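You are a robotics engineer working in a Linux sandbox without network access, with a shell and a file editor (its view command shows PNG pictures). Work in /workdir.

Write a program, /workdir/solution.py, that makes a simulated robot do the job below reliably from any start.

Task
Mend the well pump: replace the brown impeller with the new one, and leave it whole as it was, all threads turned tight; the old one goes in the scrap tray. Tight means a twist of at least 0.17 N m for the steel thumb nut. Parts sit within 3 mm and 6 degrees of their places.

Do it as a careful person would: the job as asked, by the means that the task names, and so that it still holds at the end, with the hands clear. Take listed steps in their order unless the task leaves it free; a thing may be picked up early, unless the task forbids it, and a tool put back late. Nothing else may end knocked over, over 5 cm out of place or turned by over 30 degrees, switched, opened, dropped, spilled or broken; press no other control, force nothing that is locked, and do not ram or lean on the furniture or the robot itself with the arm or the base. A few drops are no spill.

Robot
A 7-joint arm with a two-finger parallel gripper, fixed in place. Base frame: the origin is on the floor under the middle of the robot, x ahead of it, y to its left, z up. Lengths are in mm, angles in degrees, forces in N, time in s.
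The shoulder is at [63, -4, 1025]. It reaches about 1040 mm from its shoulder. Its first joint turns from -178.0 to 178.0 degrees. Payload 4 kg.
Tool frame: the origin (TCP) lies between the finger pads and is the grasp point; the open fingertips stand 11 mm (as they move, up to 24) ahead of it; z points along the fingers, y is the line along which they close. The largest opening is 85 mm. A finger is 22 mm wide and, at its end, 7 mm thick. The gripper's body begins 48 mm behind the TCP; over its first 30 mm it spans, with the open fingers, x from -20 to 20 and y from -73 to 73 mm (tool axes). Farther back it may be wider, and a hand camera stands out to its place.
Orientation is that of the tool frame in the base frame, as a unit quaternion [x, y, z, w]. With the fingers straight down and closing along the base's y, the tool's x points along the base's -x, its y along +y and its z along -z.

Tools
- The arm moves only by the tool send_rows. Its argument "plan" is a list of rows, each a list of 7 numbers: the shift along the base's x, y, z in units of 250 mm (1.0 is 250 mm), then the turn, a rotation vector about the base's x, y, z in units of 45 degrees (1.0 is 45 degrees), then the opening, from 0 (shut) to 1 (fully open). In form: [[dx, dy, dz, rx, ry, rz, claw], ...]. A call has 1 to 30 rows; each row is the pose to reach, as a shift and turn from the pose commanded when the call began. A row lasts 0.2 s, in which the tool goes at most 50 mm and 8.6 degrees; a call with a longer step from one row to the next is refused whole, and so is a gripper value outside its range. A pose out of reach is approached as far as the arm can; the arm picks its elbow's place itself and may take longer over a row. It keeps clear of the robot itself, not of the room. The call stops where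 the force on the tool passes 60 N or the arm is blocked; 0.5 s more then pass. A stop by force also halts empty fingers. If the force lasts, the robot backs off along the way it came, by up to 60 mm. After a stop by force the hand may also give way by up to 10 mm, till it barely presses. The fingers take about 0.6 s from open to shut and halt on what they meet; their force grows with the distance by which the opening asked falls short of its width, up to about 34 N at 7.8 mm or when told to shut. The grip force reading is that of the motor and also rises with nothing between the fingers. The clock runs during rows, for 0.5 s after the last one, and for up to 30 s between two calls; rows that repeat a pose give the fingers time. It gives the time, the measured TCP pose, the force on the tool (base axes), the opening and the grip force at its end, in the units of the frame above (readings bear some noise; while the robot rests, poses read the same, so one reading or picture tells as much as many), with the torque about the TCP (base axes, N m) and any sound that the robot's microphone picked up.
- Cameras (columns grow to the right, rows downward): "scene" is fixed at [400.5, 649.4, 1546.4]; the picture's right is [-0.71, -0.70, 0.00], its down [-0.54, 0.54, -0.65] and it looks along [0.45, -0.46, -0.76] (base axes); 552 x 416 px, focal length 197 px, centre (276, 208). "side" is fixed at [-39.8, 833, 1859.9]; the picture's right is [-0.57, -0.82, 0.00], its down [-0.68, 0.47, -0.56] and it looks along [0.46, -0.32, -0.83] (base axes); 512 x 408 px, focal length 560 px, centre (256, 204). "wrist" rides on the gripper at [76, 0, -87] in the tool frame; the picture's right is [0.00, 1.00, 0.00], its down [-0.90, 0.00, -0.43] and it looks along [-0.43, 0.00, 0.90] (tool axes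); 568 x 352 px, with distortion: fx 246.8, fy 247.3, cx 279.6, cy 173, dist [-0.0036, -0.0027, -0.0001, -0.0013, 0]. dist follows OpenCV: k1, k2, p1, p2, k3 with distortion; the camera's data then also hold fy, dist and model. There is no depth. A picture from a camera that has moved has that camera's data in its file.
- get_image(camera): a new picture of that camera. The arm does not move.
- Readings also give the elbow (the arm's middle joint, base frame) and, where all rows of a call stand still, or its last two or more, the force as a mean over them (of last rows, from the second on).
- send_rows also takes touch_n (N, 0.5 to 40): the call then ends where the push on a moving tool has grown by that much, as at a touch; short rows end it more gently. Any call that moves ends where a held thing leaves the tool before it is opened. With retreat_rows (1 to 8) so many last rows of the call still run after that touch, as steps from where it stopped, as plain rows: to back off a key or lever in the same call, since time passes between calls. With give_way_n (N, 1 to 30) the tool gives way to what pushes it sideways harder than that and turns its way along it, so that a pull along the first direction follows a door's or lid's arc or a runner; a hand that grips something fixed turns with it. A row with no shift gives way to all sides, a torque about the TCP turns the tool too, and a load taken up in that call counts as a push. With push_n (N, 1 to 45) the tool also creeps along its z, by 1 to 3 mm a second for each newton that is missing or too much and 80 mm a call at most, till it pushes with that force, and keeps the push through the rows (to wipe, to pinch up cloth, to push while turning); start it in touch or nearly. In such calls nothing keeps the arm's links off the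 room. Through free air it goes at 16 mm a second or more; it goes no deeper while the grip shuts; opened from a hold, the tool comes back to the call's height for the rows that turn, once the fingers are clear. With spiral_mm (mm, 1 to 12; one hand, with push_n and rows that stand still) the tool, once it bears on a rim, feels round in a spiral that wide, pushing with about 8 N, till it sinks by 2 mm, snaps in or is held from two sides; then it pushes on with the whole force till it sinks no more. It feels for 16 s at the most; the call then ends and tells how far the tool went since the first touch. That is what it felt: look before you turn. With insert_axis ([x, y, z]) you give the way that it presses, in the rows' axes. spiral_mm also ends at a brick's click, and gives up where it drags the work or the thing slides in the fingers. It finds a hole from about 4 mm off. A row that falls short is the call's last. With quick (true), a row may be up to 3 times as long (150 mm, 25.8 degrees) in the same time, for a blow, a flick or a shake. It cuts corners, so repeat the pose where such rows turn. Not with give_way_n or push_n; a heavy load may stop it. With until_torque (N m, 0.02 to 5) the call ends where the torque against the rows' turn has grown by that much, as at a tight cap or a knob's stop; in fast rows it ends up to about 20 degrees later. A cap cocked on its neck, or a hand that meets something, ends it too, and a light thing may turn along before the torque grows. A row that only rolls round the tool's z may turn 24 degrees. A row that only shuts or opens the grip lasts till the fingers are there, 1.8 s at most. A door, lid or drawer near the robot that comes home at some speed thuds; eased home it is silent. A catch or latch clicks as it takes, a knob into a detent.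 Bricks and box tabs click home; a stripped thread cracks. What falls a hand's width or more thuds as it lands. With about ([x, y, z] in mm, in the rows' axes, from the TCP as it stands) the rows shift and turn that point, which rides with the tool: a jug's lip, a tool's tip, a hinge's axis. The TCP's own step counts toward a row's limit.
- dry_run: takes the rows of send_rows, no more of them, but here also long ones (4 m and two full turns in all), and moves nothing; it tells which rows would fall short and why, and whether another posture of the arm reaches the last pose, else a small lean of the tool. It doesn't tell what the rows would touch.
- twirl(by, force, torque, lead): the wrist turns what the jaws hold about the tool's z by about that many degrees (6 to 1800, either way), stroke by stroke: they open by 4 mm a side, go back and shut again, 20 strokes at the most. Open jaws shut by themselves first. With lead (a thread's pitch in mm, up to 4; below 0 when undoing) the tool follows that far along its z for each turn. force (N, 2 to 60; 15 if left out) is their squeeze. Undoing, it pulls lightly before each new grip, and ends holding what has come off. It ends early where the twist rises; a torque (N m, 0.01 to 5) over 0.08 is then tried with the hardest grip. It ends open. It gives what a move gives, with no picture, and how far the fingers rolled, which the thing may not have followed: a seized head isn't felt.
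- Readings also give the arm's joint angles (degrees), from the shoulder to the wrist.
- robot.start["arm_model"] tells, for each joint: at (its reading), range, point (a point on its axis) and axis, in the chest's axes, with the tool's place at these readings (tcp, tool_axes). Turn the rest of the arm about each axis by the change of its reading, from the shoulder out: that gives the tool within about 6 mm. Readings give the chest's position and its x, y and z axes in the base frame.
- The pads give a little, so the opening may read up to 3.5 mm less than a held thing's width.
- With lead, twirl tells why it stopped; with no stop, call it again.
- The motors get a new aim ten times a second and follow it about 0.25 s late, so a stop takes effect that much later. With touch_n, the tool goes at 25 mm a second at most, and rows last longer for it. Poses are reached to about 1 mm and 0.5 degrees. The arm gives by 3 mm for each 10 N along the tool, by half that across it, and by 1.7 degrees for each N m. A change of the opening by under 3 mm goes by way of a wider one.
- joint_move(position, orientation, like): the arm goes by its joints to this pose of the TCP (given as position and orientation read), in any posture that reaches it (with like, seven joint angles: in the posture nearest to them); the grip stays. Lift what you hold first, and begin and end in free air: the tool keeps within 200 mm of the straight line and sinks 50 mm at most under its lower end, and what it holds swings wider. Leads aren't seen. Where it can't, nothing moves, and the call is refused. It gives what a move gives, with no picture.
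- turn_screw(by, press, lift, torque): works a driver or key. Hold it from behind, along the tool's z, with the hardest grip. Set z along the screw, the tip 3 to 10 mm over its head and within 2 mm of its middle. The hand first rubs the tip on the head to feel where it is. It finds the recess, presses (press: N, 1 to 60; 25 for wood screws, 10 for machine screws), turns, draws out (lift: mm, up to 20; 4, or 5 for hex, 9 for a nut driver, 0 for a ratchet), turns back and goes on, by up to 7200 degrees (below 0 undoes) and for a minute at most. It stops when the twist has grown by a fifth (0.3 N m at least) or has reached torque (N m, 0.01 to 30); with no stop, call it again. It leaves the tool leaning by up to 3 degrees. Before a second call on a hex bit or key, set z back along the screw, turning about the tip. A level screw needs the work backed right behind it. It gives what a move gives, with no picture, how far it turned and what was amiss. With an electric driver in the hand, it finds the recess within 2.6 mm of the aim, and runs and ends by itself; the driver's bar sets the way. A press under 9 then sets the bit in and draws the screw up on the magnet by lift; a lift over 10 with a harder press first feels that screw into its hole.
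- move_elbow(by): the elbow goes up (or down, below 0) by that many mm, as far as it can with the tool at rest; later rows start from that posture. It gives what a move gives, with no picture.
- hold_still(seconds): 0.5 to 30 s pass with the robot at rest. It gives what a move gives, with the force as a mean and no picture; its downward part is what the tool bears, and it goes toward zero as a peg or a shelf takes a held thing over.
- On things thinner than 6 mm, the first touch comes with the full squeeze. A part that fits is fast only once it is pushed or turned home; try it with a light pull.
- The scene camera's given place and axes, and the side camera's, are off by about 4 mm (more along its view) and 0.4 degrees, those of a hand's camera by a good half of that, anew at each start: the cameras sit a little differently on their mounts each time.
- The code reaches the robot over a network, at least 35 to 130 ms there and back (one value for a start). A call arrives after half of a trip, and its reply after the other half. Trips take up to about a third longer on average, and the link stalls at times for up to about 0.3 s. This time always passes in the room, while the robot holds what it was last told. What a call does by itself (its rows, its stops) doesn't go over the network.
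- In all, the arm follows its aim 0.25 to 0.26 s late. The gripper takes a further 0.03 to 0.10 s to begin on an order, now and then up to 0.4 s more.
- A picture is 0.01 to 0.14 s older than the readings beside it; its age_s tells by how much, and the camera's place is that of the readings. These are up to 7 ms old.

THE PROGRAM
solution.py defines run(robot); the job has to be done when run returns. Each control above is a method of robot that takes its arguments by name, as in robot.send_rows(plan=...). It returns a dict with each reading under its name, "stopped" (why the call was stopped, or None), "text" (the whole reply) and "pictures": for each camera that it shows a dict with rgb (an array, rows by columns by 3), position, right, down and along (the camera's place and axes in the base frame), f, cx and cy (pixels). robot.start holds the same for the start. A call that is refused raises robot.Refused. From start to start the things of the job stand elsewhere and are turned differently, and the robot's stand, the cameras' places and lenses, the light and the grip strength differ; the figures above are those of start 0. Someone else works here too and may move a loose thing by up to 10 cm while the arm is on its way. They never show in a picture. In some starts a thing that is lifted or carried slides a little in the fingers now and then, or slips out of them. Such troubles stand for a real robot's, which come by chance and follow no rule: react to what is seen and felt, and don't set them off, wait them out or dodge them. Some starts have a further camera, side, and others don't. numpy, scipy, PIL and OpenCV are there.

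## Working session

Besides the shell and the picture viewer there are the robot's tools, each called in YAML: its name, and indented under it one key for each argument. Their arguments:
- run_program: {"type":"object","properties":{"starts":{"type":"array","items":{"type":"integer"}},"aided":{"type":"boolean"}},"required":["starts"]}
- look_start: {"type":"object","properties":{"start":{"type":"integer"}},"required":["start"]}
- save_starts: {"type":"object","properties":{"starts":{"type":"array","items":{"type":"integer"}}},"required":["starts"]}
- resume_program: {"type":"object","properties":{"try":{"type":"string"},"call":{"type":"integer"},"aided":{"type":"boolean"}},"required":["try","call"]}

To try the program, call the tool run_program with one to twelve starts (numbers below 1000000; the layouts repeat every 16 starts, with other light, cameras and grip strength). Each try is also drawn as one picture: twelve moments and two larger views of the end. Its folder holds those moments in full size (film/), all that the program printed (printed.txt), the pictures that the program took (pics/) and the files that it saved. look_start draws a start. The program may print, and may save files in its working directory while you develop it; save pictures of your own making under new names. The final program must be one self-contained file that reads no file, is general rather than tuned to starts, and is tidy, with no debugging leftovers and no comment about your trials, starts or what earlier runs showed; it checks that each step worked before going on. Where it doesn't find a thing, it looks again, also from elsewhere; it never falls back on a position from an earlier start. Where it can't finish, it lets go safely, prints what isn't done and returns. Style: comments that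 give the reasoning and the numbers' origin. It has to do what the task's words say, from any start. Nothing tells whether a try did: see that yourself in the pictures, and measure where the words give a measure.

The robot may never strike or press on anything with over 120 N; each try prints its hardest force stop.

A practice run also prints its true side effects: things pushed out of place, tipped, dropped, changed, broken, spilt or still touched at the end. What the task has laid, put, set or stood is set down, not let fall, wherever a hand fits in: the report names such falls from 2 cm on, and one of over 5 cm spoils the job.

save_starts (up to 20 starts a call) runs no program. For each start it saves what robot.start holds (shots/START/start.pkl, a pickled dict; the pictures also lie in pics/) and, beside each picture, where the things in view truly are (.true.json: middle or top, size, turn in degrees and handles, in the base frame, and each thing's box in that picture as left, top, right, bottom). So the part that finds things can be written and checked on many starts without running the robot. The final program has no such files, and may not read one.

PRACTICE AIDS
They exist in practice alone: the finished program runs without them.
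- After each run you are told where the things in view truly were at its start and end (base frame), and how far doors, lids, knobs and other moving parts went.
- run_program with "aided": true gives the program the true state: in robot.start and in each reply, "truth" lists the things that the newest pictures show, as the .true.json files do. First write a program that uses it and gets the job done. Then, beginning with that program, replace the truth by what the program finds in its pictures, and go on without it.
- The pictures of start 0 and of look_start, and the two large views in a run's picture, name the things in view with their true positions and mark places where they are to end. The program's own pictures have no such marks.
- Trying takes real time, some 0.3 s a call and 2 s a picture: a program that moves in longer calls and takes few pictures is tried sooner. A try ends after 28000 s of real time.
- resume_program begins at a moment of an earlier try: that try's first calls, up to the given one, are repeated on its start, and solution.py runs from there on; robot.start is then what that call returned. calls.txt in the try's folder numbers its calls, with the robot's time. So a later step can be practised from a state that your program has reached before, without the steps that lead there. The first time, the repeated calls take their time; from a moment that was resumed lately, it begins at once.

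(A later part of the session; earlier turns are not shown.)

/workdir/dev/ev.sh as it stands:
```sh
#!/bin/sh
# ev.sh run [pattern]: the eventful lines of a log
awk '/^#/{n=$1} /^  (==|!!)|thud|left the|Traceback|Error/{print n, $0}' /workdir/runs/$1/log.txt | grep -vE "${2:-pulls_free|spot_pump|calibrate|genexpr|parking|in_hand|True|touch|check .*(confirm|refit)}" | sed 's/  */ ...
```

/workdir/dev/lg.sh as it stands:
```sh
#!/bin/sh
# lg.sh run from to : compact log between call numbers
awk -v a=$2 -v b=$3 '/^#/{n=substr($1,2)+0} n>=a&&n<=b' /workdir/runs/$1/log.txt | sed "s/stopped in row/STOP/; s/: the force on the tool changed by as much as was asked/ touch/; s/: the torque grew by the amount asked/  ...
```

run_program:
  starts: [112,113,114,115,116,117,118,119,120,121,122,123]
  aided: true

```text
start 112: the program ran to its end; ended at 1031 s after 565 calls; force stops 0; side effects: none; picture: runs/024_start112/film.png
truly, at the start (base frame, mm): impeller middle [438.0, 350.0, 729.0], turned -15.0 degrees; steel sleeve middle [548.0, 463.0, 803.0], turned -45.0 degrees; brass pump head middle [548.0, 463.0, 859.0], turned -45.0 degrees; steel thumb nut middle [511.0, 500.0, 860.0], turned -45.0 degrees; steel thumb nut middle [585.0, 426.0, 860.0], turned -45.0 degrees; scrap tray top [427.0, 569.0, 724.0], turned -20.0 degrees
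truly, at the end (base frame, mm): impeller middle [548.0, 463.0, 822.0], turned -42.0 degrees; steel sleeve middle [548.0, 463.0, 803.0], turned -46.0 degrees; brass pump head middle [548.0, 463.0, 859.0], turned -45.0 degrees; steel thumb nut middle [511.0, 500.0, 860.0], turned 31.0 degrees; steel thumb nut middle [585.0, 426.0, 860.0], turned 103.0 degrees; brown impeller middle [427.0, 569.0, 733.0], turned 12.0 degrees; scrap tray top [427.0, 569.0, 724.0], turned -20.0 degrees; scrap tray middle [427.0, 569.0, 734.0], turned -20.0 degrees; pump leaflet middle [809.0, 608.0, 853.0], turned -60.0 degrees
The nuts bear a twist of 0.40 and 0.33 N m.
The pump is mended.

start 113: the program ran to its end; ended at 1028 s after 576 calls; force stops 0; side effects: none; picture: runs/024_start113/film.png
truly, at the start (base frame, mm): impeller middle [471.0, 368.0, 729.0], turned 75.0 degrees; steel sleeve middle [513.0, 498.0, 803.0], turned -45.0 degrees; brass pump head middle [513.0, 498.0, 859.0], turned -45.0 degrees; steel thumb nut middle [476.0, 535.0, 860.0], turned -45.0 degrees; steel thumb nut middle [550.0, 462.0, 860.0], turned -45.0 degrees; scrap tray top [297.0, 550.0, 724.0], turned 112.0 degrees
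truly, at the end (base frame, mm): impeller middle [513.0, 498.0, 822.0], turned 20.0 degrees; steel sleeve middle [513.0, 498.0, 803.0], turned -45.0 degrees; brass pump head middle [513.0, 498.0, 859.0], turned -45.0 degrees; steel thumb nut middle [476.0, 535.0, 860.0], turned 32.0 degrees; steel thumb nut middle [550.0, 462.0, 860.0], turned 113.0 degrees; brown impeller middle [294.0, 549.0, 733.0], turned 21.0 degrees; scrap tray top [297.0, 550.0, 724.0], turned 112.0 degrees; scrap tray middle [297.0, 550.0, 734.0], turned 112.0 degrees; pump leaflet middle [598.0, 655.0, 853.0], turned -40.0 degrees
The nut is neither in the fingers nor in its place; looking for it.
The nuts bear a twist of 0.40 and 0.34 N m.
The pump is mended.

start 114: the program ran to its end; ended at 914 s after 501 calls; force stops 0; side effects: none; picture: runs/024_start114/film.png
truly, at the start (base frame, mm): impeller middle [306.0, 384.0, 729.0], turned -161.0 degrees; steel sleeve middle [407.0, 392.0, 803.0], turned -45.0 degrees; brass pump head middle [407.0, 392.0, 859.0], turned -45.0 degrees; steel thumb nut middle [370.0, 429.0, 860.0], turned -45.0 degrees; steel thumb nut middle [443.0, 356.0, 860.0], turned -45.0 degrees; scrap tray top [255.0, 563.0, 724.0], turned 114.0 degrees
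truly, at the end (base frame, mm): impeller middle [407.0, 393.0, 822.0], turned 136.0 degrees; steel sleeve middle [407.0, 392.0, 803.0], turned -46.0 degrees; brass pump head middle [407.0, 392.0, 859.0], turned -44.0 degrees; steel thumb nut middle [370.0, 429.0, 860.0], turned -27.0 degrees; steel thumb nut middle [443.0, 356.0, 860.0], turned -118.0 degrees; brown impeller middle [252.0, 564.0, 733.0], turned 26.0 degrees; scrap tray top [255.0, 563.0, 724.0], turned 114.0 degrees; scrap tray middle [255.0, 563.0, 734.0], turned 114.0 degrees; pump leaflet middle [601.0, 608.0, 853.0], turned -49.0 degrees
The nuts bear a twist of 0.41 and 0.35 N m.
The pump is mended.

start 115: the program ran to its end; ended at 993 s after 542 calls; force stops 0; side effects: none; picture: runs/024_start115/film.png
truly, at the start (base frame, mm): impeller middle [464.0, 454.0, 729.0], turned -151.0 degrees; steel sleeve middle [371.0, 428.0, 803.0], turned -45.0 degrees; brass pump head middle [371.0, 428.0, 859.0], turned -45.0 degrees; steel thumb nut middle [335.0, 464.0, 860.0], turned -45.0 degrees; steel thumb nut middle [408.0, 391.0, 860.0], turned -45.0 degrees; scrap tray top [227.0, 559.0, 724.0], turned 55.0 degrees
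truly, at the end (base frame, mm): impeller middle [371.0, 428.0, 822.0], turned -51.0 degrees; steel sleeve middle [371.0, 428.0, 803.0], turned -45.0 degrees; brass pump head middle [372.0, 428.0, 859.0], turned -45.0 degrees; steel thumb nut middle [335.0, 464.0, 860.0], turned -91.0 degrees; steel thumb nut middle [408.0, 391.0, 860.0], turned 144.0 degrees; brown impeller middle [228.0, 559.0, 733.0], turned -32.0 degrees; scrap tray top [227.0, 559.0, 724.0], turned 55.0 degrees; scrap tray middle [227.0, 559.0, 734.0], turned 55.0 degrees; pump leaflet middle [461.0, 711.0, 853.0], turned -57.0 degrees
The nuts bear a twist of 0.38 and 0.40 N m.
The pump is mended.

start 116: the program ran to its end; ended at 976 s after 558 calls; force stops 0; side effects: none; picture: runs/024_start116/film.png
truly, at the start (base frame, mm): impeller middle [169.0, 480.0, 729.0], turned -48.0 degrees; steel sleeve middle [442.0, 428.0, 803.0], turned -45.0 degrees; brass pump head middle [442.0, 428.0, 859.0], turned -45.0 degrees; steel thumb nut middle [405.0, 464.0, 860.0], turned -45.0 degrees; steel thumb nut middle [479.0, 391.0, 860.0], turned -45.0 degrees; scrap tray top [317.0, 546.0, 724.0], turned -89.0 degrees
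truly, at the end (base frame, mm): impeller middle [442.0, 428.0, 822.0], turned -167.0 degrees; steel sleeve middle [442.0, 428.0, 803.0], turned -45.0 degrees; brass pump head middle [441.0, 428.0, 859.0], turned -45.0 degrees; steel thumb nut middle [405.0, 464.0, 860.0], turned -82.0 degrees; steel thumb nut middle [479.0, 391.0, 860.0], turned -61.0 degrees; brown impeller middle [317.0, 546.0, 733.0], turned 20.0 degrees; scrap tray top [317.0, 546.0, 724.0], turned -89.0 degrees; scrap tray middle [317.0, 546.0, 734.0], turned -89.0 degrees; pump leaflet middle [575.0, 688.0, 853.0], turned -28.0 degrees
The nuts bear a twist of 0.42 and 0.42 N m.
The pump is mended.

start 117: the program ran to its end; ended at 1012 s after 556 calls; force stops 0; side effects: none; picture: runs/024_start117/film.png
truly, at the start (base frame, mm): impeller middle [373.0, 468.0, 729.0], turned 169.0 degrees; steel sleeve middle [477.0, 534.0, 803.0], turned -45.0 degrees; brass pump head middle [477.0, 534.0, 859.0], turned -45.0 degrees; steel thumb nut middle [441.0, 571.0, 860.0], turned -45.0 degrees; steel thumb nut middle [514.0, 497.0, 860.0], turned -45.0 degrees; scrap tray top [334.0, 678.0, 724.0], turned 38.0 degrees
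truly, at the end (base frame, mm): impeller middle [477.0, 534.0, 822.0], turned -166.0 degrees; steel sleeve middle [477.0, 534.0, 803.0], turned -45.0 degrees; brass pump head middle [478.0, 534.0, 859.0], turned -45.0 degrees; steel thumb nut middle [441.0, 571.0, 860.0], turned 120.0 degrees; steel thumb nut middle [514.0, 497.0, 860.0], turned -47.0 degrees; brown impeller middle [335.0, 676.0, 733.0], turned -37.0 degrees; scrap tray top [334.0, 678.0, 724.0], turned 38.0 degrees; scrap tray middle [334.0, 678.0, 734.0], turned 38.0 degrees; pump leaflet middle [659.0, 749.0, 853.0], turned -64.0 degrees
The nuts bear a twist of 0.45 and 0.33 N m.
The pump is mended.

start 118: the program ran to its end; ended at 1043 s after 551 calls; force stops 0; side effects: none; picture: runs/024_start118/film.png
truly, at the start (base frame, mm): impeller middle [295.0, 495.0, 729.0], turned -125.0 degrees; steel sleeve middle [477.0, 534.0, 803.0], turned -45.0 degrees; brass pump head middle [477.0, 534.0, 859.0], turned -45.0 degrees; steel thumb nut middle [441.0, 571.0, 860.0], turned -45.0 degrees; steel thumb nut middle [514.0, 497.0, 860.0], turned -45.0 degrees; scrap tray top [345.0, 668.0, 724.0], turned 75.0 degrees
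truly, at the end (base frame, mm): impeller middle [477.0, 534.0, 822.0], turned 135.0 degrees; steel sleeve middle [478.0, 534.0, 803.0], turned -42.0 degrees; brass pump head middle [478.0, 533.0, 859.0], turned -45.0 degrees; steel thumb nut middle [441.0, 571.0, 860.0], turned -180.0 degrees; steel thumb nut middle [514.0, 497.0, 860.0], turned -43.0 degrees; brown impeller middle [348.0, 667.0, 733.0], turned -9.0 degrees; scrap tray top [345.0, 669.0, 724.0], turned 75.0 degrees; scrap tray middle [345.0, 669.0, 734.0], turned 75.0 degrees; pump leaflet middle [591.0, 815.0, 853.0], turned -64.0 degrees
The nuts bear a twist of 0.37 and 0.33 N m.
The pump is mended.

start 119: the program ran to its end; ended at 994 s after 552 calls; force stops 0; side effects: none; picture: runs/024_start119/film.png
truly, at the start (base frame, mm): impeller middle [630.0, -322.0, 729.0], turned -147.0 degrees; steel sleeve middle [463.0, -406.0, 803.0], turned -135.0 degrees; brass pump head middle [463.0, -406.0, 859.0], turned -135.0 degrees; steel thumb nut middle [500.0, -370.0, 860.0], turned -135.0 degrees; steel thumb nut middle [427.0, -443.0, 860.0], turned -135.0 degrees; scrap tray top [564.0, -149.0, 724.0], turned -110.0 degrees; scrap tray middle [564.0, -149.0, 734.0], turned -110.0 degrees
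truly, at the end (base frame, mm): impeller middle [463.0, -406.0, 822.0], turned -141.0 degrees; steel sleeve middle [463.0, -407.0, 803.0], turned -136.0 degrees; brass pump head middle [463.0, -407.0, 859.0], turned -135.0 degrees; steel thumb nut middle [500.0, -370.0, 860.0], turned 90.0 degrees; steel thumb nut middle [427.0, -443.0, 860.0], turned 63.0 degrees; brown impeller middle [563.0, -148.0, 733.0], turned -91.0 degrees; scrap tray top [564.0, -149.0, 724.0], turned -110.0 degrees; scrap tray middle [564.0, -149.0, 734.0], turned -110.0 degrees
The nut is neither in the fingers nor in its place; looking for it.
The nuts bear a twist of 0.39 and 0.41 N m.
The pump is mended.

start 120: the program ran to its end; ended at 998 s after 532 calls; force stops 0; side effects: none; picture: runs/024_start120/film.png
truly, at the start (base frame, mm): impeller middle [399.0, 433.0, 729.0], turned 165.0 degrees; steel sleeve middle [477.0, 463.0, 803.0], turned -45.0 degrees; brass pump head middle [477.0, 463.0, 859.0], turned -45.0 degrees; steel thumb nut middle [441.0, 500.0, 860.0], turned -45.0 degrees; steel thumb nut middle [514.0, 426.0, 860.0], turned -45.0 degrees; scrap tray top [319.0, 555.0, 724.0], turned 56.0 degrees
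truly, at the end (base frame, mm): impeller middle [477.0, 463.0, 822.0], turned 79.0 degrees; steel sleeve middle [478.0, 463.0, 803.0], turned -44.0 degrees; brass pump head middle [478.0, 463.0, 859.0], turned -45.0 degrees; steel thumb nut middle [441.0, 500.0, 860.0], turned -6.0 degrees; steel thumb nut middle [514.0, 426.0, 860.0], turned -31.0 degrees; brown impeller middle [320.0, 554.0, 733.0], turned -11.0 degrees; scrap tray top [319.0, 555.0, 724.0], turned 56.0 degrees; scrap tray middle [319.0, 555.0, 734.0], turned 56.0 degrees; pump leaflet middle [714.0, 670.0, 853.0], turned -57.0 degrees
The nuts bear a twist of 0.37 and 0.33 N m.
The pump is mended.

start 121: the program ran to its end; ended at 978 s after 548 calls; force stops 0; side effects: none; picture: runs/024_start121/film.png
truly, at the start (base frame, mm): impeller middle [365.0, 473.0, 729.0], turned -96.0 degrees; steel sleeve middle [477.0, 534.0, 803.0], turned -45.0 degrees; brass pump head middle [477.0, 534.0, 859.0], turned -45.0 degrees; steel thumb nut middle [441.0, 571.0, 860.0], turned -45.0 degrees; steel thumb nut middle [514.0, 497.0, 860.0], turned -45.0 degrees; scrap tray top [273.0, 642.0, 724.0], turned -173.0 degrees
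truly, at the end (base frame, mm): impeller middle [477.0, 534.0, 822.0], turned -103.0 degrees; steel sleeve middle [477.0, 534.0, 803.0], turned -45.0 degrees; brass pump head middle [477.0, 533.0, 859.0], turned -45.0 degrees; steel thumb nut middle [441.0, 571.0, 860.0], turned 110.0 degrees; steel thumb nut middle [514.0, 497.0, 860.0], turned -44.0 degrees; brown impeller middle [273.0, 642.0, 733.0], turned -33.0 degrees; scrap tray top [273.0, 642.0, 724.0], turned -173.0 degrees; scrap tray middle [273.0, 642.0, 734.0], turned -173.0 degrees
The nuts bear a twist of 0.35 and 0.36 N m.
The pump is mended.

start 122: the program ran to its end; ended at 980 s after 525 calls; force stops 0; side effects: none; picture: runs/024_start122/film.png
truly, at the start (base frame, mm): impeller middle [342.0, 435.0, 729.0], turned 63.0 degrees; steel sleeve middle [442.0, 498.0, 803.0], turned -45.0 degrees; brass pump head middle [442.0, 498.0, 859.0], turned -45.0 degrees; steel thumb nut middle [405.0, 535.0, 860.0], turned -45.0 degrees; steel thumb nut middle [479.0, 462.0, 860.0], turned -45.0 degrees; scrap tray top [214.0, 678.0, 724.0], turned -59.0 degrees; scrap tray middle [214.0, 678.0, 734.0], turned -59.0 degrees
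truly, at the end (base frame, mm): impeller middle [442.0, 498.0, 822.0], turned 78.0 degrees; steel sleeve middle [442.0, 499.0, 803.0], turned -45.0 degrees; brass pump head middle [441.0, 499.0, 859.0], turned -45.0 degrees; steel thumb nut middle [405.0, 535.0, 860.0], turned 1.0 degrees; steel thumb nut middle [479.0, 462.0, 860.0], turned 134.0 degrees; brown impeller middle [213.0, 678.0, 733.0], turned -88.0 degrees; scrap tray top [214.0, 678.0, 724.0], turned -59.0 degrees; scrap tray middle [214.0, 678.0, 734.0], turned -59.0 degrees; pump leaflet middle [552.0, 769.0, 853.0], turned -54.0 degrees
The nuts bear a twist of 0.46 and 0.35 N m.
The pump is mended.

start 123: the program ran to its end; ended at 986 s after 525 calls; force stops 0; side effects: none; picture: runs/024_start123/film.png
truly, at the start (base frame, mm): impeller middle [214.0, 637.0, 729.0], turned -17.0 degrees; steel sleeve middle [477.0, 534.0, 803.0], turned -45.0 degrees; brass pump head middle [477.0, 534.0, 859.0], turned -45.0 degrees; steel thumb nut middle [441.0, 571.0, 860.0], turned -45.0 degrees; steel thumb nut middle [514.0, 497.0, 860.0], turned -45.0 degrees; scrap tray top [341.0, 693.0, 724.0], turned -33.0 degrees
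truly, at the end (base frame, mm): impeller middle [477.0, 534.0, 822.0], turned 14.0 degrees; steel sleeve middle [477.0, 534.0, 803.0], turned -44.0 degrees; brass pump head middle [477.0, 534.0, 859.0], turned -45.0 degrees; steel thumb nut middle [441.0, 571.0, 860.0], turned 2.0 degrees; steel thumb nut middle [514.0, 497.0, 860.0], turned 150.0 degrees; brown impeller middle [341.0, 694.0, 733.0], turned -67.0 degrees; scrap tray top [342.0, 694.0, 724.0], turned -33.0 degrees; scrap tray middle [342.0, 694.0, 734.0], turned -33.0 degrees; pump leaflet middle [599.0, 774.0, 853.0], turned -26.0 degrees
The nuts bear a twist of 0.36 and 0.36 N m.
The pump is mended.
```

run_program:
  starts: [2000,2001,2002,2003,2004,2005,2006,2007,2012,2013,2014,2015]
  aided: true

```text
start 2000: the program ran to its end; ended at 1021 s after 582 calls; force stops 0; side effects: none; picture: runs/025_start2000/film.png
truly, at the start (base frame, mm): impeller middle [438.0, 350.0, 729.0], turned -15.0 degrees; steel sleeve middle [548.0, 463.0, 803.0], turned -45.0 degrees; brass pump head middle [548.0, 463.0, 859.0], turned -45.0 degrees; steel thumb nut middle [511.0, 500.0, 860.0], turned -45.0 degrees; steel thumb nut middle [585.0, 426.0, 860.0], turned -45.0 degrees; scrap tray top [427.0, 569.0, 724.0], turned -20.0 degrees
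truly, at the end (base frame, mm): impeller middle [548.0, 463.0, 822.0], turned -46.0 degrees; steel sleeve middle [548.0, 463.0, 803.0], turned -46.0 degrees; brass pump head middle [548.0, 463.0, 859.0], turned -45.0 degrees; steel thumb nut middle [511.0, 500.0, 860.0], turned 47.0 degrees; steel thumb nut middle [585.0, 426.0, 860.0], turned 93.0 degrees; brown impeller middle [425.0, 569.0, 733.0], turned 12.0 degrees; scrap tray top [427.0, 569.0, 724.0], turned -20.0 degrees; scrap tray middle [427.0, 569.0, 734.0], turned -20.0 degrees; pump leaflet middle [809.0, 608.0, 853.0], turned -60.0 degrees
The nuts bear a twist of 0.37 and 0.33 N m.
The pump is mended.

start 2001: the program ran to its end; ended at 1006 s after 566 calls; force stops 0; side effects: none; picture: runs/025_start2001/film.png
truly, at the start (base frame, mm): impeller middle [471.0, 368.0, 729.0], turned 75.0 degrees; steel sleeve middle [513.0, 498.0, 803.0], turned -45.0 degrees; brass pump head middle [513.0, 498.0, 859.0], turned -45.0 degrees; steel thumb nut middle [476.0, 535.0, 860.0], turned -45.0 degrees; steel thumb nut middle [550.0, 462.0, 860.0], turned -45.0 degrees; scrap tray top [297.0, 550.0, 724.0], turned 112.0 degrees; scrap tray middle [297.0, 550.0, 734.0], turned 112.0 degrees
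truly, at the end (base frame, mm): impeller middle [513.0, 498.0, 822.0], turned 6.0 degrees; steel sleeve middle [513.0, 499.0, 803.0], turned -89.0 degrees; brass pump head middle [513.0, 499.0, 859.0], turned -45.0 degrees; steel thumb nut middle [476.0, 535.0, 860.0], turned 2.0 degrees; steel thumb nut middle [550.0, 462.0, 860.0], turned 107.0 degrees; brown impeller middle [295.0, 547.0, 733.0], turned 22.0 degrees; scrap tray top [297.0, 550.0, 724.0], turned 112.0 degrees; scrap tray middle [297.0, 550.0, 734.0], turned 112.0 degrees; pump leaflet middle [598.0, 655.0, 853.0], turned -40.0 degrees
The nuts bear a twist of 0.38 and 0.37 N m.
The pump is mended.

start 2002: the program ran to its end; ended at 1067 s after 557 calls; force stops 0; side effects: none; picture: runs/025_start2002/film.png
truly, at the start (base frame, mm): impeller middle [306.0, 384.0, 729.0], turned -161.0 degrees; steel sleeve middle [407.0, 392.0, 803.0], turned -45.0 degrees; brass pump head middle [407.0, 392.0, 859.0], turned -45.0 degrees; steel thumb nut middle [370.0, 429.0, 860.0], turned -45.0 degrees; steel thumb nut middle [443.0, 356.0, 860.0], turned -45.0 degrees; scrap tray top [256.0, 563.0, 724.0], turned 114.0 degrees
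truly, at the end (base frame, mm): impeller middle [406.0, 392.0, 822.0], turned 137.0 degrees; steel sleeve middle [407.0, 392.0, 803.0], turned 157.0 degrees; brass pump head middle [407.0, 391.0, 859.0], turned -46.0 degrees; steel thumb nut middle [370.0, 429.0, 860.0], turned -2.0 degrees; steel thumb nut middle [443.0, 356.0, 860.0], turned 130.0 degrees; brown impeller middle [257.0, 565.0, 733.0], turned 26.0 degrees; scrap tray top [256.0, 563.0, 724.0], turned 114.0 degrees; scrap tray middle [256.0, 563.0, 734.0], turned 114.0 degrees; pump leaflet middle [601.0, 607.0, 853.0], turned -49.0 degrees
The sleeve is neither in the fingers nor in its place; looking for it.
The nuts bear a twist of 0.34 and 0.33 N m.
The pump is mended.

start 2003: the program ran to its end; ended at 999 s after 547 calls; force stops 0; side effects: none; picture: runs/025_start2003/film.png
truly, at the start (base frame, mm): impeller middle [464.0, 454.0, 729.0], turned -151.0 degrees; steel sleeve middle [371.0, 428.0, 803.0], turned -45.0 degrees; brass pump head middle [371.0, 428.0, 859.0], turned -45.0 degrees; steel thumb nut middle [335.0, 464.0, 860.0], turned -45.0 degrees; steel thumb nut middle [408.0, 391.0, 860.0], turned -45.0 degrees; scrap tray top [227.0, 559.0, 724.0], turned 55.0 degrees
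truly, at the end (base frame, mm): impeller middle [371.0, 428.0, 822.0], turned -45.0 degrees; steel sleeve middle [372.0, 428.0, 803.0], turned -44.0 degrees; brass pump head middle [372.0, 428.0, 859.0], turned -45.0 degrees; steel thumb nut middle [335.0, 464.0, 860.0], turned -161.0 degrees; steel thumb nut middle [408.0, 391.0, 860.0], turned -157.0 degrees; brown impeller middle [228.0, 558.0, 733.0], turned -32.0 degrees; scrap tray top [227.0, 559.0, 724.0], turned 55.0 degrees; scrap tray middle [227.0, 559.0, 734.0], turned 55.0 degrees; pump leaflet middle [461.0, 711.0, 853.0], turned -57.0 degrees
The nuts bear a twist of 0.46 and 0.36 N m.
The pump is mended.

start 2004: the program ran to its end; ended at 643 s after 293 calls; force stops 0; side effects: pump diffuser2 on the floor; picture: runs/025_start2004/film.png
truly, at the start (base frame, mm): impeller middle [169.0, 480.0, 729.0], turned -48.0 degrees; steel sleeve middle [442.0, 428.0, 803.0], turned -45.0 degrees; brass pump head middle [442.0, 428.0, 859.0], turned -45.0 degrees; steel thumb nut middle [405.0, 464.0, 860.0], turned -45.0 degrees; steel thumb nut middle [479.0, 391.0, 860.0], turned -45.0 degrees; scrap tray top [317.0, 546.0, 724.0], turned -89.0 degrees; scrap tray middle [317.0, 546.0, 734.0], turned -89.0 degrees
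truly, at the end (base frame, mm): black diffuser middle [441.0, 428.0, 785.0], turned -45.0 degrees; black diffuser middle [441.0, 428.0, 803.0], turned -45.0 degrees; impeller middle [169.0, 480.0, 729.0], turned -48.0 degrees; steel sleeve middle [501.0, 284.0, 759.0], turned -72.0 degrees; brass pump head middle [610.0, 296.0, 747.0], turned -77.0 degrees; steel thumb nut middle [346.0, 392.0, 727.0], turned 175.0 degrees; steel thumb nut middle [550.0, 333.0, 727.0], turned -177.0 degrees; brown impeller middle [442.0, 428.0, 822.0], turned -45.0 degrees; scrap tray top [317.0, 546.0, 724.0], turned -89.0 degrees; scrap tray middle [317.0, 546.0, 734.0], turned -89.0 degrees; pump leaflet middle [575.0, 688.0, 853.0], turned -28.0 degrees
The nut is neither in the fingers nor in its place; looking for it.
The diffuser is neither in the fingers nor in its place; looking for it.
Stopped: the diffuser is not to be seen.
Not done: scrap the brown impeller, fit the new impeller, close the pump, tighten the nuts, check the scrap tray.

start 2005: the program ran to its end; ended at 1557 s after 793 calls; force stops 0; side effects: none; picture: runs/025_start2005/film.png
truly, at the start (base frame, mm): impeller middle [373.0, 468.0, 729.0], turned 169.0 degrees; steel sleeve middle [477.0, 534.0, 803.0], turned -45.0 degrees; brass pump head middle [477.0, 534.0, 859.0], turned -45.0 degrees; steel thumb nut middle [441.0, 571.0, 860.0], turned -45.0 degrees; steel thumb nut middle [514.0, 497.0, 860.0], turned -45.0 degrees; scrap tray top [334.0, 678.0, 724.0], turned 38.0 degrees
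truly, at the end (base frame, mm): impeller middle [477.0, 534.0, 822.0], turned -165.0 degrees; steel sleeve middle [477.0, 534.0, 803.0], turned -41.0 degrees; brass pump head middle [478.0, 534.0, 859.0], turned -46.0 degrees; steel thumb nut middle [441.0, 571.0, 860.0], turned 47.0 degrees; steel thumb nut middle [514.0, 497.0, 860.0], turned -48.0 degrees; brown impeller middle [335.0, 676.0, 733.0], turned -37.0 degrees; scrap tray top [334.0, 679.0, 724.0], turned 38.0 degrees; scrap tray middle [334.0, 679.0, 734.0], turned 38.0 degrees; pump leaflet middle [659.0, 749.0, 853.0], turned -64.0 degrees
The nut is neither in the fingers nor in its place; looking for it.
The nut is neither in the fingers nor in its place; looking for it.
The sleeve is neither in the fingers nor in its place; looking for it.
The nut is neither in the fingers nor in its place; looking for it.
The nuts bear a twist of 0.40 and 0.33 N m.
The pump is mended.

start 2006: the program ran to its end; ended at 1014 s after 544 calls; force stops 0; side effects: none; picture: runs/025_start2006/film.png
truly, at the start (base frame, mm): impeller middle [295.0, 495.0, 729.0], turned -125.0 degrees; steel sleeve middle [477.0, 534.0, 803.0], turned -45.0 degrees; brass pump head middle [477.0, 534.0, 859.0], turned -45.0 degrees; steel thumb nut middle [441.0, 571.0, 860.0], turned -45.0 degrees; steel thumb nut middle [514.0, 497.0, 860.0], turned -45.0 degrees; scrap tray top [345.0, 668.0, 724.0], turned 75.0 degrees
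truly, at the end (base frame, mm): impeller middle [477.0, 534.0, 822.0], turned 139.0 degrees; steel sleeve middle [477.0, 534.0, 803.0], turned -44.0 degrees; brass pump head middle [478.0, 533.0, 859.0], turned -45.0 degrees; steel thumb nut middle [441.0, 571.0, 860.0], turned -154.0 degrees; steel thumb nut middle [514.0, 497.0, 860.0], turned -32.0 degrees; brown impeller middle [345.0, 665.0, 733.0], turned -8.0 degrees; scrap tray top [345.0, 668.0, 724.0], turned 75.0 degrees; scrap tray middle [345.0, 668.0, 734.0], turned 75.0 degrees; pump leaflet middle [591.0, 815.0, 853.0], turned -64.0 degrees
The nuts bear a twist of 0.41 and 0.34 N m.
The pump is mended.

start 2007: the program ran to its end; ended at 953 s after 523 calls; force stops 0; side effects: none; picture: runs/025_start2007/film.png
truly, at the start (base frame, mm): impeller middle [630.0, -322.0, 729.0], turned -147.0 degrees; steel sleeve middle [463.0, -406.0, 803.0], turned -135.0 degrees; brass pump head middle [463.0, -406.0, 859.0], turned -135.0 degrees; steel thumb nut middle [500.0, -370.0, 860.0], turned -135.0 degrees; steel thumb nut middle [427.0, -443.0, 860.0], turned -135.0 degrees; scrap tray top [564.0, -149.0, 724.0], turned -110.0 degrees
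truly, at the end (base frame, mm): impeller middle [463.0, -407.0, 822.0], turned 165.0 degrees; steel sleeve middle [463.0, -407.0, 803.0], turned -135.0 degrees; brass pump head middle [463.0, -406.0, 859.0], turned -135.0 degrees; steel thumb nut middle [500.0, -370.0, 860.0], turned 156.0 degrees; steel thumb nut middle [427.0, -443.0, 860.0], turned 94.0 degrees; brown impeller middle [562.0, -150.0, 733.0], turned -61.0 degrees; scrap tray top [564.0, -149.0, 724.0], turned -110.0 degrees; scrap tray middle [564.0, -149.0, 734.0], turned -110.0 degrees
The nuts bear a twist of 0.33 and 0.40 N m.
The pump is mended.

start 2012: the program ran to its end; ended at 981 s after 522 calls; force stops 0; side effects: none; picture: runs/025_start2012/film.png
truly, at the start (base frame, mm): impeller middle [689.0, -9.0, 729.0], turned 98.0 degrees; steel sleeve middle [615.0, -60.0, 803.0], turned -90.0 degrees; brass pump head middle [615.0, -60.0, 859.0], turned -90.0 degrees; steel thumb nut middle [615.0, -8.0, 860.0], turned -90.0 degrees; steel thumb nut middle [615.0, -112.0, 860.0], turned -90.0 degrees; scrap tray top [529.0, 160.0, 724.0], turned -38.0 degrees; scrap tray middle [529.0, 160.0, 734.0], turned -38.0 degrees
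truly, at the end (base frame, mm): impeller middle [615.0, -60.0, 822.0], turned 30.0 degrees; steel sleeve middle [615.0, -60.0, 803.0], turned -90.0 degrees; brass pump head middle [615.0, -60.0, 859.0], turned -90.0 degrees; steel thumb nut middle [615.0, -8.0, 860.0], turned -105.0 degrees; steel thumb nut middle [615.0, -112.0, 860.0], turned 103.0 degrees; brown impeller middle [528.0, 160.0, 733.0], turned 4.0 degrees; scrap tray top [529.0, 160.0, 724.0], turned -38.0 degrees; scrap tray middle [529.0, 160.0, 734.0], turned -38.0 degrees
The nuts bear a twist of 0.36 and 0.37 N m.
The pump is mended.

start 2013: the program ran to its end; ended at 739 s after 390 calls; force stops 0; side effects: none; picture: runs/025_start2013/film.png
truly, at the start (base frame, mm): impeller middle [448.0, 540.0, 729.0], turned 75.0 degrees; steel sleeve middle [510.0, 465.0, 803.0], turned 0.0 degrees; brass pump head middle [510.0, 465.0, 859.0], turned 0.0 degrees; steel thumb nut middle [458.0, 465.0, 860.0], turned 0.0 degrees; steel thumb nut middle [562.0, 465.0, 860.0], turned 0.0 degrees; scrap tray top [281.0, 427.0, 724.0], turned 33.0 degrees
truly, at the end (base frame, mm): impeller middle [510.0, 465.0, 822.0], turned -7.0 degrees; steel sleeve middle [510.0, 465.0, 803.0], turned 0.0 degrees; brass pump head middle [510.0, 465.0, 859.0], turned 0.0 degrees; steel thumb nut middle [364.0, 513.0, 727.0], turned -120.0 degrees; steel thumb nut middle [529.0, 346.0, 732.0], turned -49.0 degrees; brown impeller middle [281.0, 427.0, 733.0], turned 78.0 degrees; scrap tray top [281.0, 427.0, 724.0], turned 33.0 degrees; pump leaflet middle [411.0, 789.0, 853.0], turned 20.0 degrees; scrap tray middle [281.0, 427.0, 734.0], turned 33.0 degrees
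The head is neither in the fingers nor in its place; looking for it.
The nut is neither in the fingers nor in its place; looking for it.
Stopped: the hand has no room to pick the nut up.
Not done: close the pump, tighten the nuts, check the scrap tray.

start 2014: the program ran to its end; ended at 1029 s after 550 calls; force stops 0; side effects: none; picture: runs/025_start2014/film.png
truly, at the start (base frame, mm): impeller middle [378.0, 398.0, 729.0], turned 162.0 degrees; steel sleeve middle [442.0, 428.0, 803.0], turned -45.0 degrees; brass pump head middle [442.0, 428.0, 859.0], turned -45.0 degrees; steel thumb nut middle [405.0, 464.0, 860.0], turned -45.0 degrees; steel thumb nut middle [479.0, 391.0, 860.0], turned -45.0 degrees; scrap tray top [261.0, 593.0, 724.0], turned -15.0 degrees; scrap tray middle [261.0, 593.0, 734.0], turned -15.0 degrees
truly, at the end (base frame, mm): impeller middle [442.0, 428.0, 822.0], turned 72.0 degrees; steel sleeve middle [442.0, 428.0, 803.0], turned -45.0 degrees; brass pump head middle [443.0, 427.0, 859.0], turned -45.0 degrees; steel thumb nut middle [405.0, 464.0, 860.0], turned 32.0 degrees; steel thumb nut middle [479.0, 391.0, 860.0], turned 141.0 degrees; brown impeller middle [261.0, 591.0, 733.0], turned -64.0 degrees; scrap tray top [261.0, 593.0, 724.0], turned -15.0 degrees; scrap tray middle [261.0, 593.0, 734.0], turned -15.0 degrees
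The nuts bear a twist of 0.36 and 0.41 N m.
The pump is mended.

start 2015: the program ran to its end; ended at 920 s after 515 calls; force stops 0; side effects: none; picture: runs/025_start2015/film.png
truly, at the start (base frame, mm): impeller middle [667.0, 315.0, 729.0], turned -18.0 degrees; steel sleeve middle [548.0, 180.0, 803.0], turned -45.0 degrees; brass pump head middle [548.0, 180.0, 859.0], turned -45.0 degrees; steel thumb nut middle [511.0, 217.0, 860.0], turned -45.0 degrees; steel thumb nut middle [585.0, 143.0, 860.0], turned -45.0 degrees; scrap tray top [403.0, 179.0, 724.0], turned -145.0 degrees; scrap tray middle [403.0, 179.0, 734.0], turned -145.0 degrees
truly, at the end (base frame, mm): impeller middle [548.0, 180.0, 822.0], turned 73.0 degrees; steel sleeve middle [548.0, 180.0, 803.0], turned -45.0 degrees; brass pump head middle [548.0, 180.0, 859.0], turned -45.0 degrees; steel thumb nut middle [511.0, 217.0, 860.0], turned -180.0 degrees; steel thumb nut middle [585.0, 143.0, 860.0], turned 150.0 degrees; brown impeller middle [415.0, 188.0, 733.0], turned -77.0 degrees; scrap tray top [403.0, 179.0, 724.0], turned -145.0 degrees; scrap tray middle [403.0, 179.0, 734.0], turned -145.0 degrees
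The nuts bear a twist of 0.39 and 0.34 N m.
The pump is mended.
```

```bash
cd /workdir; dev/ev.sh 025_start2013 | tail -30; echo; dev/ev.sh 025_start2004 | tail -22
```

```text
#136 #136 park>travel>fly>move t326 [390.3, 526.0, 932] y-59.2 l0.1 F [-1.1, 0.9, -0] Tz 0.02 op 0.2 stopped in row 8: the held thing left the tool
#152 == lying (head) -> (0.60, P([553.2 706.98 720] yaw 2.6 tilt 0.0)) [13s] 
#152 == SEEK head pump-rel [ 44.47 241.28 27] tilt 0 ('err', ([ 0.8 , 0.02, -0]), 'true tilt', 0)
#156 == any_grip (head) -> (P([550.24 693.68 781] yaw -102.2 tilt 150.0), 26) [4s] 
#203 == check (new impeller) -> (0.32, P([443. 540.85 720] yaw 0.0 tilt 0.0)) take_stock
#203 == find (new impeller) -> (0.00, None) take_stock
#211 == check (new impeller) -> (0.30, P([443.03 540.91 720] yaw 0.0 tilt 0.0)) take_stock
#211 == find (new impeller) -> (0.00, None) take_stock
#221 == check (new impeller) -> (0.33, P([443.06 541.13 720] yaw 0.0 tilt 0.0)) take_stock
#221 == find (new impeller) -> (0.00, None) take_stock
#240 == check (new impeller) -> (0.30, P([443.32 541.83 720] yaw 0.0 tilt 0.0)) take_stock
#240 == find (new impeller) -> (0.00, None) take_stock
#258 == check (new impeller) -> (0.34, P([443.42 544.28 720] yaw 0.0 tilt 0.0)) take_stock
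#258 == find (new impeller) -> (0.00, None) take_stock
#360 #360 screw_on>lower_onto>travel>rise>move t684 [546.9, 358.5, 828] y-240.1 l0.3 F [0.4, 0.0, 2] Tz -0.03 op 0.0 stopped in row 7: the held thing 
#361 !! lower_onto (nut) Lost()
#361 !! screw_on (nut) Lost()
#379 == lying (nut) -> (0.40, P([533.96 351.13 731] yaw -146.3 tilt 90.0)) 
#386 == lying (nut) -> (0.48, P([402.1 689.5 731] yaw -135.0 tilt 90.0)) 
#386 == SEEK nut pump-rel [-104.66 216.96 11] tilt 90 ('err', ([ -40.14, -169.28, -4]), 'true tilt', 0)
#388 !! any_grip (nut) Failed('the hand has no room to pick the nut up')

#67 | heard: thud
#84 == lying (nut) -> (0.60, P([527.56 303.44 720. ] yaw 0.0 tilt 0.0)) 
#84 == SEEK nut pump-rel [-148.24 27.68 7] tilt 0 ('err', ([-0.56, -0.44, -0]), 'true tilt', 0)
#198 | heard: thud
#199 | heard: thud
#212 == lying (diffuser) -> (0.00, None) 
#224 == lying (diffuser) -> (0.00, None) 
#239 == lying (diffuser) -> (0.00, None) 
#254 == lying (diffuser) -> (0.00, None) 
#268 == lying (diffuser) -> (0.00, None) 
#278 == lying (diffuser) -> (0.00, None) 
#291 == perched (diffuser) -> (0.31, P([441.78 427.42 811] yaw 135.1 tilt 6.3)) [9s] 
#291 !! seek (diffuser) Failed('the diffuser is not to be seen')
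```

View /workdir/runs/025_start2013/film.png

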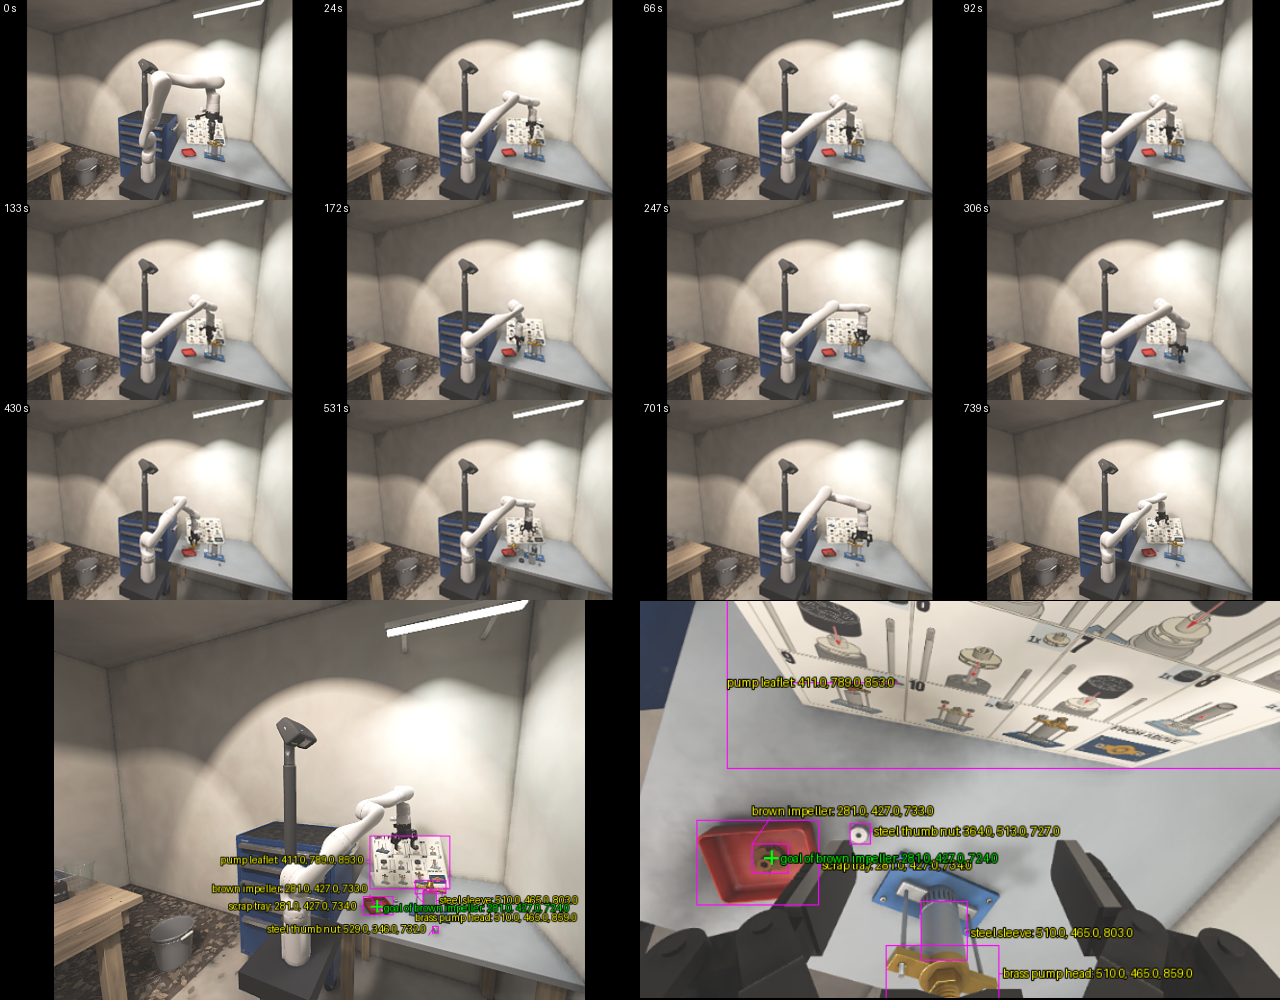

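```bash
cd /workdir && cat dev/t.py; ls runs/025_start2013/*.pkl | tail -14 | xargs -n1 basename | tr '\n' ' '; dev/lg.sh 025_start2013 133 175 150 | grep -v "PIC" | cut -c1-140
```

```text
import sys,glob,pickle,time,json,numpy as np,cv2
from scipy.spatial.transform import Rotation
for _f in sorted(glob.glob('/workdir/src/[a-y]_*.py')): exec(compile(open(_f).read(),_f,'exec'))
np.set_printoptions(suppress=True,precision=2,linewidth=200)
def ld(f,mount=np.zeros(6)):
    r=pickle.load(open(f,'rb')); a=r.get('arm'); p=r['pictures']['wrist']
    if a: tool=Pose(a['position'],Rotation.from_quat(a['orientation'])); op=a['opening']
    else: tool=None; op=85
    v=View(p,mount,tool,op); v.truth=r.get('truth'); v.raw=p['rgb']; v.arm=a; v.file=f
    if tool is None:
        c=Pose([76,0,-87],Rotation.from_matrix(np.array([[0,1,0],[-.9,0,-.43],[-.43,0,.9]]).T)); v.tool=v.told*c.inverse()
    return v
def truth(k):
    T={}
    for f in glob.glob(f'/workdir/shots/{k%16}/pics/*.true.json'):
        j=json.load(open(f)); j=j if isinstance(j,list) else j.get('things',j.get('truth'))
        for t in j: T.setdefault(t['name'],t)
    return T
def sheet(ims,cols=4,out='/tmp/m.png'):
    ims=list(ims)
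    while len(ims)%cols: ims.append(ims[0]*0)
    cv2.imwrite(out,np.vstack([np.hstack(ims[i:i+cols]) for i in range(0,len(ims),cols)])[...,::-1])
def crop(v,items,half=70,size=320,label='',at=None):
    if at is None: at=items[0][1]([0,0,items[0][0].height/2])
    c=v.pixels(at); s=size/(2*half)
    M=np.array([[-s,0,size/2+s*c[0]],[0,-s,size/2+s*c[1]]])
    im=cv2.warpAffine(v.raw,M,(size,size),flags=cv2.INTER_CUBIC)
    for shape,pose in items:
        pts,n=v.outline(shape,pose); sh=v.shows(pts)
        for p,ok in zip(v.pixels(pts)@M[:,:2].T+M[:,2],sh):
            x,y=int(round(p[0])),int(round(p[1]))
            if 0<=x<size and 0<=y<size: im[y:y+2,x:x+2]=(0,255,0) if ok else (255,0,255)
    cv2.putText(im,label,(3,12),0,.4,(255,255,0)); return im
def unq(x): return None if x is None else Pose(x[0],Rotation.from_quat(x[1]))
SH={'nut':NUT,'head':HEAD,'sleeve':SLEEVE,'diffuser':DIFFUSER,'impeller':IMPELLER,'new impeller':IMPELLER,'scrap tray':TRAY}
class _Rb: pass
def state(f):
    """view, bench, part as they were when the picture was taken"""
    r=pickle.load(open(f,'rb')); v=ld(f,r['mount']); v.stack=r['stack']
    if 'pump' not in r: return v,None,None
    rb=_Rb(); rb.start=pickle.load(open('/workdir/shots/0/start.pkl','rb')); H=Hand(rb); H.now=r['arm']; H.aim=H.pose
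    B=Bench(unq(r['pump']),H); B.top=np.unpackbits(r['top'])[:B.top.size].reshape(B.top.shape)>0
    B.things=[]
    if 'lumps' in r: B.lumps=np.unpackbits(r['lumps'])[:B.top.size].reshape(B.top.shape)>0
    for n,c,p,s,h,l in r['things']:
        t=Part(n,SH[n],unq(s),c); t.laid_out=n=='scrap tray' or (n=='new impeller' and s is None); t.pose=unq(p); t.held=unq(h); B.things.append(t)
        if t.pose and t.seat and length(t.pose.place-t.seat.place)<1e-6: t.pose=t.seat
        if l: H.load=t; t.gripped=H.opening
        if n=='scrap tray': B.tray=t
    part=None if r['part'] is None else B.things[r['part']]
    B.things.sort(key=lambda t:t is not B.tray); v.cover(B.skins(part)); return v,B,part
def nearest_truth(v,place,key=''):
    T=[t for t in v.truth or [] if 'centre' in t and key in t['name']]
    return min(T,key=lambda t:length(np.array(t['centre'])-place)) if T else None
041_confirm_head.pkl 042_confirm_head.pkl 043_check_hold_head.pkl 044_refit_head.pkl 045_confirm_nut.pkl 046_confirm_nut.pkl 047_vantages_nut.pkl 048_close_views_nut.pkl 049_close_views_nut.pkl 050_close_views_nut.pkl 051_close_views_nut.pkl 052_close_views_nut.pkl 053_close_views_nut.pkl 054_confirm_nut.pkl #133 fetch>take>grip>creep t322 [509.6,465.8,879.1] y-89.8 l0.0 F [-0.1,-0.6,-0.9] Tz 0.0 op 46.2 tn8
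#134 fetch>take>grip>fingers t323 [509.7,465.8,879.1] y-89.8 l0.0 F [-0.1,0.2,-0.9] Tz -0.02 op 32.0
  == grip (head) -> True
  == parking (head) -> P([317.1  561.8  768.11] yaw 140.4 tilt 180.0)
#135 park>travel>rise t324 [509.3,466.5,931.8] y-89.8 l0.2 F [0.5,0.1,-4.2] Tz -0.01 op 32.0
#136 park>travel t326 [390.3,526.0,932.4] y-59.2 l0.1 F [-1.1,0.9,-0.1] Tz 0.02 op 0.2  STOP 8: the held thing left the tool
#137 park>travel>fly>move>send t328 [392.6,524.7,932.4] y-59.3 l0.2 F [0.0,-0.9,0.5] Tz 0.0 op 0.2 {'seconds': 1}
#138 seek>sightings>vantages>travel t329 [375.2,555.4,1037.6] y-56.6 l0.3 F [-0.7,-0.6,-0.3] Tz -0.02 op 85.2
#139 seek>sightings>vantages>travel t330 [371.5,560.6,1040.3] y-56.2 l0.2 F [0.1,-0.5,0.6] Tz 0.01 op 85.2
#141 seek>sightings>close_views>travel t333 [457.4,552.7,954.0] y-6.2 l0.3 F [0.1,0.0,0.3] Tz 0.02 op 85.2
#142 seek>sightings>close_views>travel t335 [516.7,637.6,952.9] y-6.1 l18.0 F [-0.3,0.0,-0.4] Tz 0.0 op 85.2
#144 seek>sightings>close_views>travel t337 [457.4,552.9,952.8] y-6.4 l0.3 F [-0.2,0.5,0.1] Tz -0.01 op 85.2
#145 seek>sightings>close_views>travel t341 [462.6,526.2,1002.8] y-127.5 l0.2 F [0.5,0.6,0.8] Tz 0.0 op 85.2
#146 seek>sightings>close_views>travel t343 [539.1,627.4,1003.6] y-127.5 l22.3 F [0.7,0.8,0.0] Tz -0.01 op 85.2
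#147 seek>sightings>close_views>travel t344 [541.3,624.3,1001.0] y-127.5 l22.3 F [-0.2,-0.6,-0.3] Tz -0.01 op 85.2
#149 seek>sightings>close_views>travel t346 [463.2,522.4,1001.2] y-127.4 l0.3 F [-1.4,-0.3,-0.6] Tz 0.01 op 85.2
#150 seek>sightings>close_views>travel t350 [496.6,532.1,924.2] y-249.1 l0.2 F [-0.8,-0.2,0.4] Tz 0.01 op 85.2
#151 seek>sightings>close_views>travel t352 [562.8,611.5,924.6] y-248.7 l18.4 F [0.2,0.8,0.6] Tz -0.02 op 85.2
  == lying (head) -> (0.60,P([553.2  706.98 720.1 ] yaw 2.6 tilt 0.0)) [13s]
  == SEEK head pump-rel [ 44.47 241.28  27.5 ] tilt 0 ('err',array([ 0.8 , 0.02,-0.6 ]),'true tilt',0)
#153 fetch>travel t368 [498.0,533.8,926.8] y-248.8 l0.1 F [0.2,-0.6,0.4] Tz -0.02 op 85.2
#154 fetch>travel t369 [451.2,558.4,949.8] y-245.9 l0.3 F [0.7,-0.2,0.4] Tz -0.03 op 85.2
#155 fetch>travel t371 [514.0,648.6,947.9] y-245.7 l19.1 F [0.2,0.5,-0.5] Tz 0.01 op 85.2
  == check (head) -> (0.61,P([553.08 706.81 720.1 ] yaw 2.8 tilt 0.0))  confirm
  == any_grip (head) -> (P([550.24 693.68 781.36] yaw -102.2 tilt 150.0),26) [4s]
#157 fetch>travel t377 [448.9,559.4,948.4] y-246.1 l0.2 F [0.4,-1.0,0.8] Tz 0.01 op 40.4
#158 fetch>travel t379 [469.5,563.7,901.2] y77.8 l0.4 F [-0.3,-0.3,0.1] Tz -0.02 op 40.4
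#159 fetch>travel t381 [545.8,670.8,901.2] y78.0 l29.8 F [0.4,0.6,0.1] Tz -0.03 op 40.4
#160 fetch>travel t385 [546.0,671.4,818.6] y78.0 l29.9 F [-0.4,0.2,-0.8] Tz 0.0 op 40.4 tn8
#161 fetch>travel t386 [546.2,671.7,819.4] y78.0 l29.8 F [-0.2,-0.8,0.3] Tz -0.02 op 40.4
  == check (head) -> (0.60,P([553.2  706.69 720.1 ] yaw 2.9 tilt 0.0))  confirm
#163 fetch>grip>fingers t388 [546.1,671.6,819.3] y78.0 l29.8 F [-0.3,0.2,-0.3] Tz 0.01 op 40.4
#164 fetch>grip>creep t389 [550.0,688.9,788.4] y78.0 l29.9 F [0.4,0.3,-0.9] Tz 0.0 op 40.4 tn8
#165 fetch>grip>creep t390 [550.2,691.2,785.4] y78.0 l29.8 F [-0.4,0.1,0.0] Tz -0.02 op 40.4 tn8
#166 fetch>grip>creep t391 [550.3,693.6,781.0] y78.0 l29.8 F [0.6,0.0,0.8] Tz 0.01 op 40.4 tn8
#167 fetch>grip>fingers t392 [550.4,693.7,779.9] y77.5 l29.9 F [1.2,1.1,-0.9] Tz 0.01 op 25.5
  == grip (head) -> True
  == parking (head) -> P([321.98 549.13 779.91] yaw -69.6 tilt 150.1)
#168 fetch>park>travel>rise t396 [549.1,692.3,959.3] y77.5 l30.1 F [-0.5,0.1,-5.2] Tz -0.02 op 25.5
    | out of reach,approached as far as the arm can: row 13 (row 13: joint 4 at its end (1 is at the shoulder); short by 8.0 mm and 0.0 degr
#169 fetch>park>travel t398 [450.6,551.2,966.0] y77.7 l0.4 F [0.5,0.3,-4.5] Tz -0.01 op 25.5
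#170 fetch>park>travel t400 [322.9,549.0,962.9] y-249.4 l0.4 F [-0.3,0.7,-4.4] Tz 0.03 op 25.5
  == in_hand (head) -> P([18.29 -0.   58.46] yaw -103.4 tilt 150.1) was P([18.29  0.   58.46] yaw -103.4 tilt 150.1)
  == parking (head) -> P([321.98 549.13 779.91] yaw -69.6 tilt 150.1)
#172 fetch>park>set_down>travel t402 [322.5,548.4,950.7] y-249.4 l0.4 F [-0.1,-0.1,-5.3] Tz -0.02 op 25.5
#173 fetch>park>set_down>travel t404 [322.0,549.7,952.5] y-249.6 l29.8 F [-0.2,0.3,-4.6] Tz -0.02 op 25.5
#174 fetch>park>set_down>travel t409 [323.9,549.6,853.0] y-249.7 l30.1 F [0.3,0.3,-4.4] Tz 0.03 op 25.5 tn8
#175 fetch>park>set_down>travel t411 [322.4,549.0,803.2] y-249.7 l30.2 F [-0.7,0.9,-4.7] Tz 0.01 op 25.5 tn8
```

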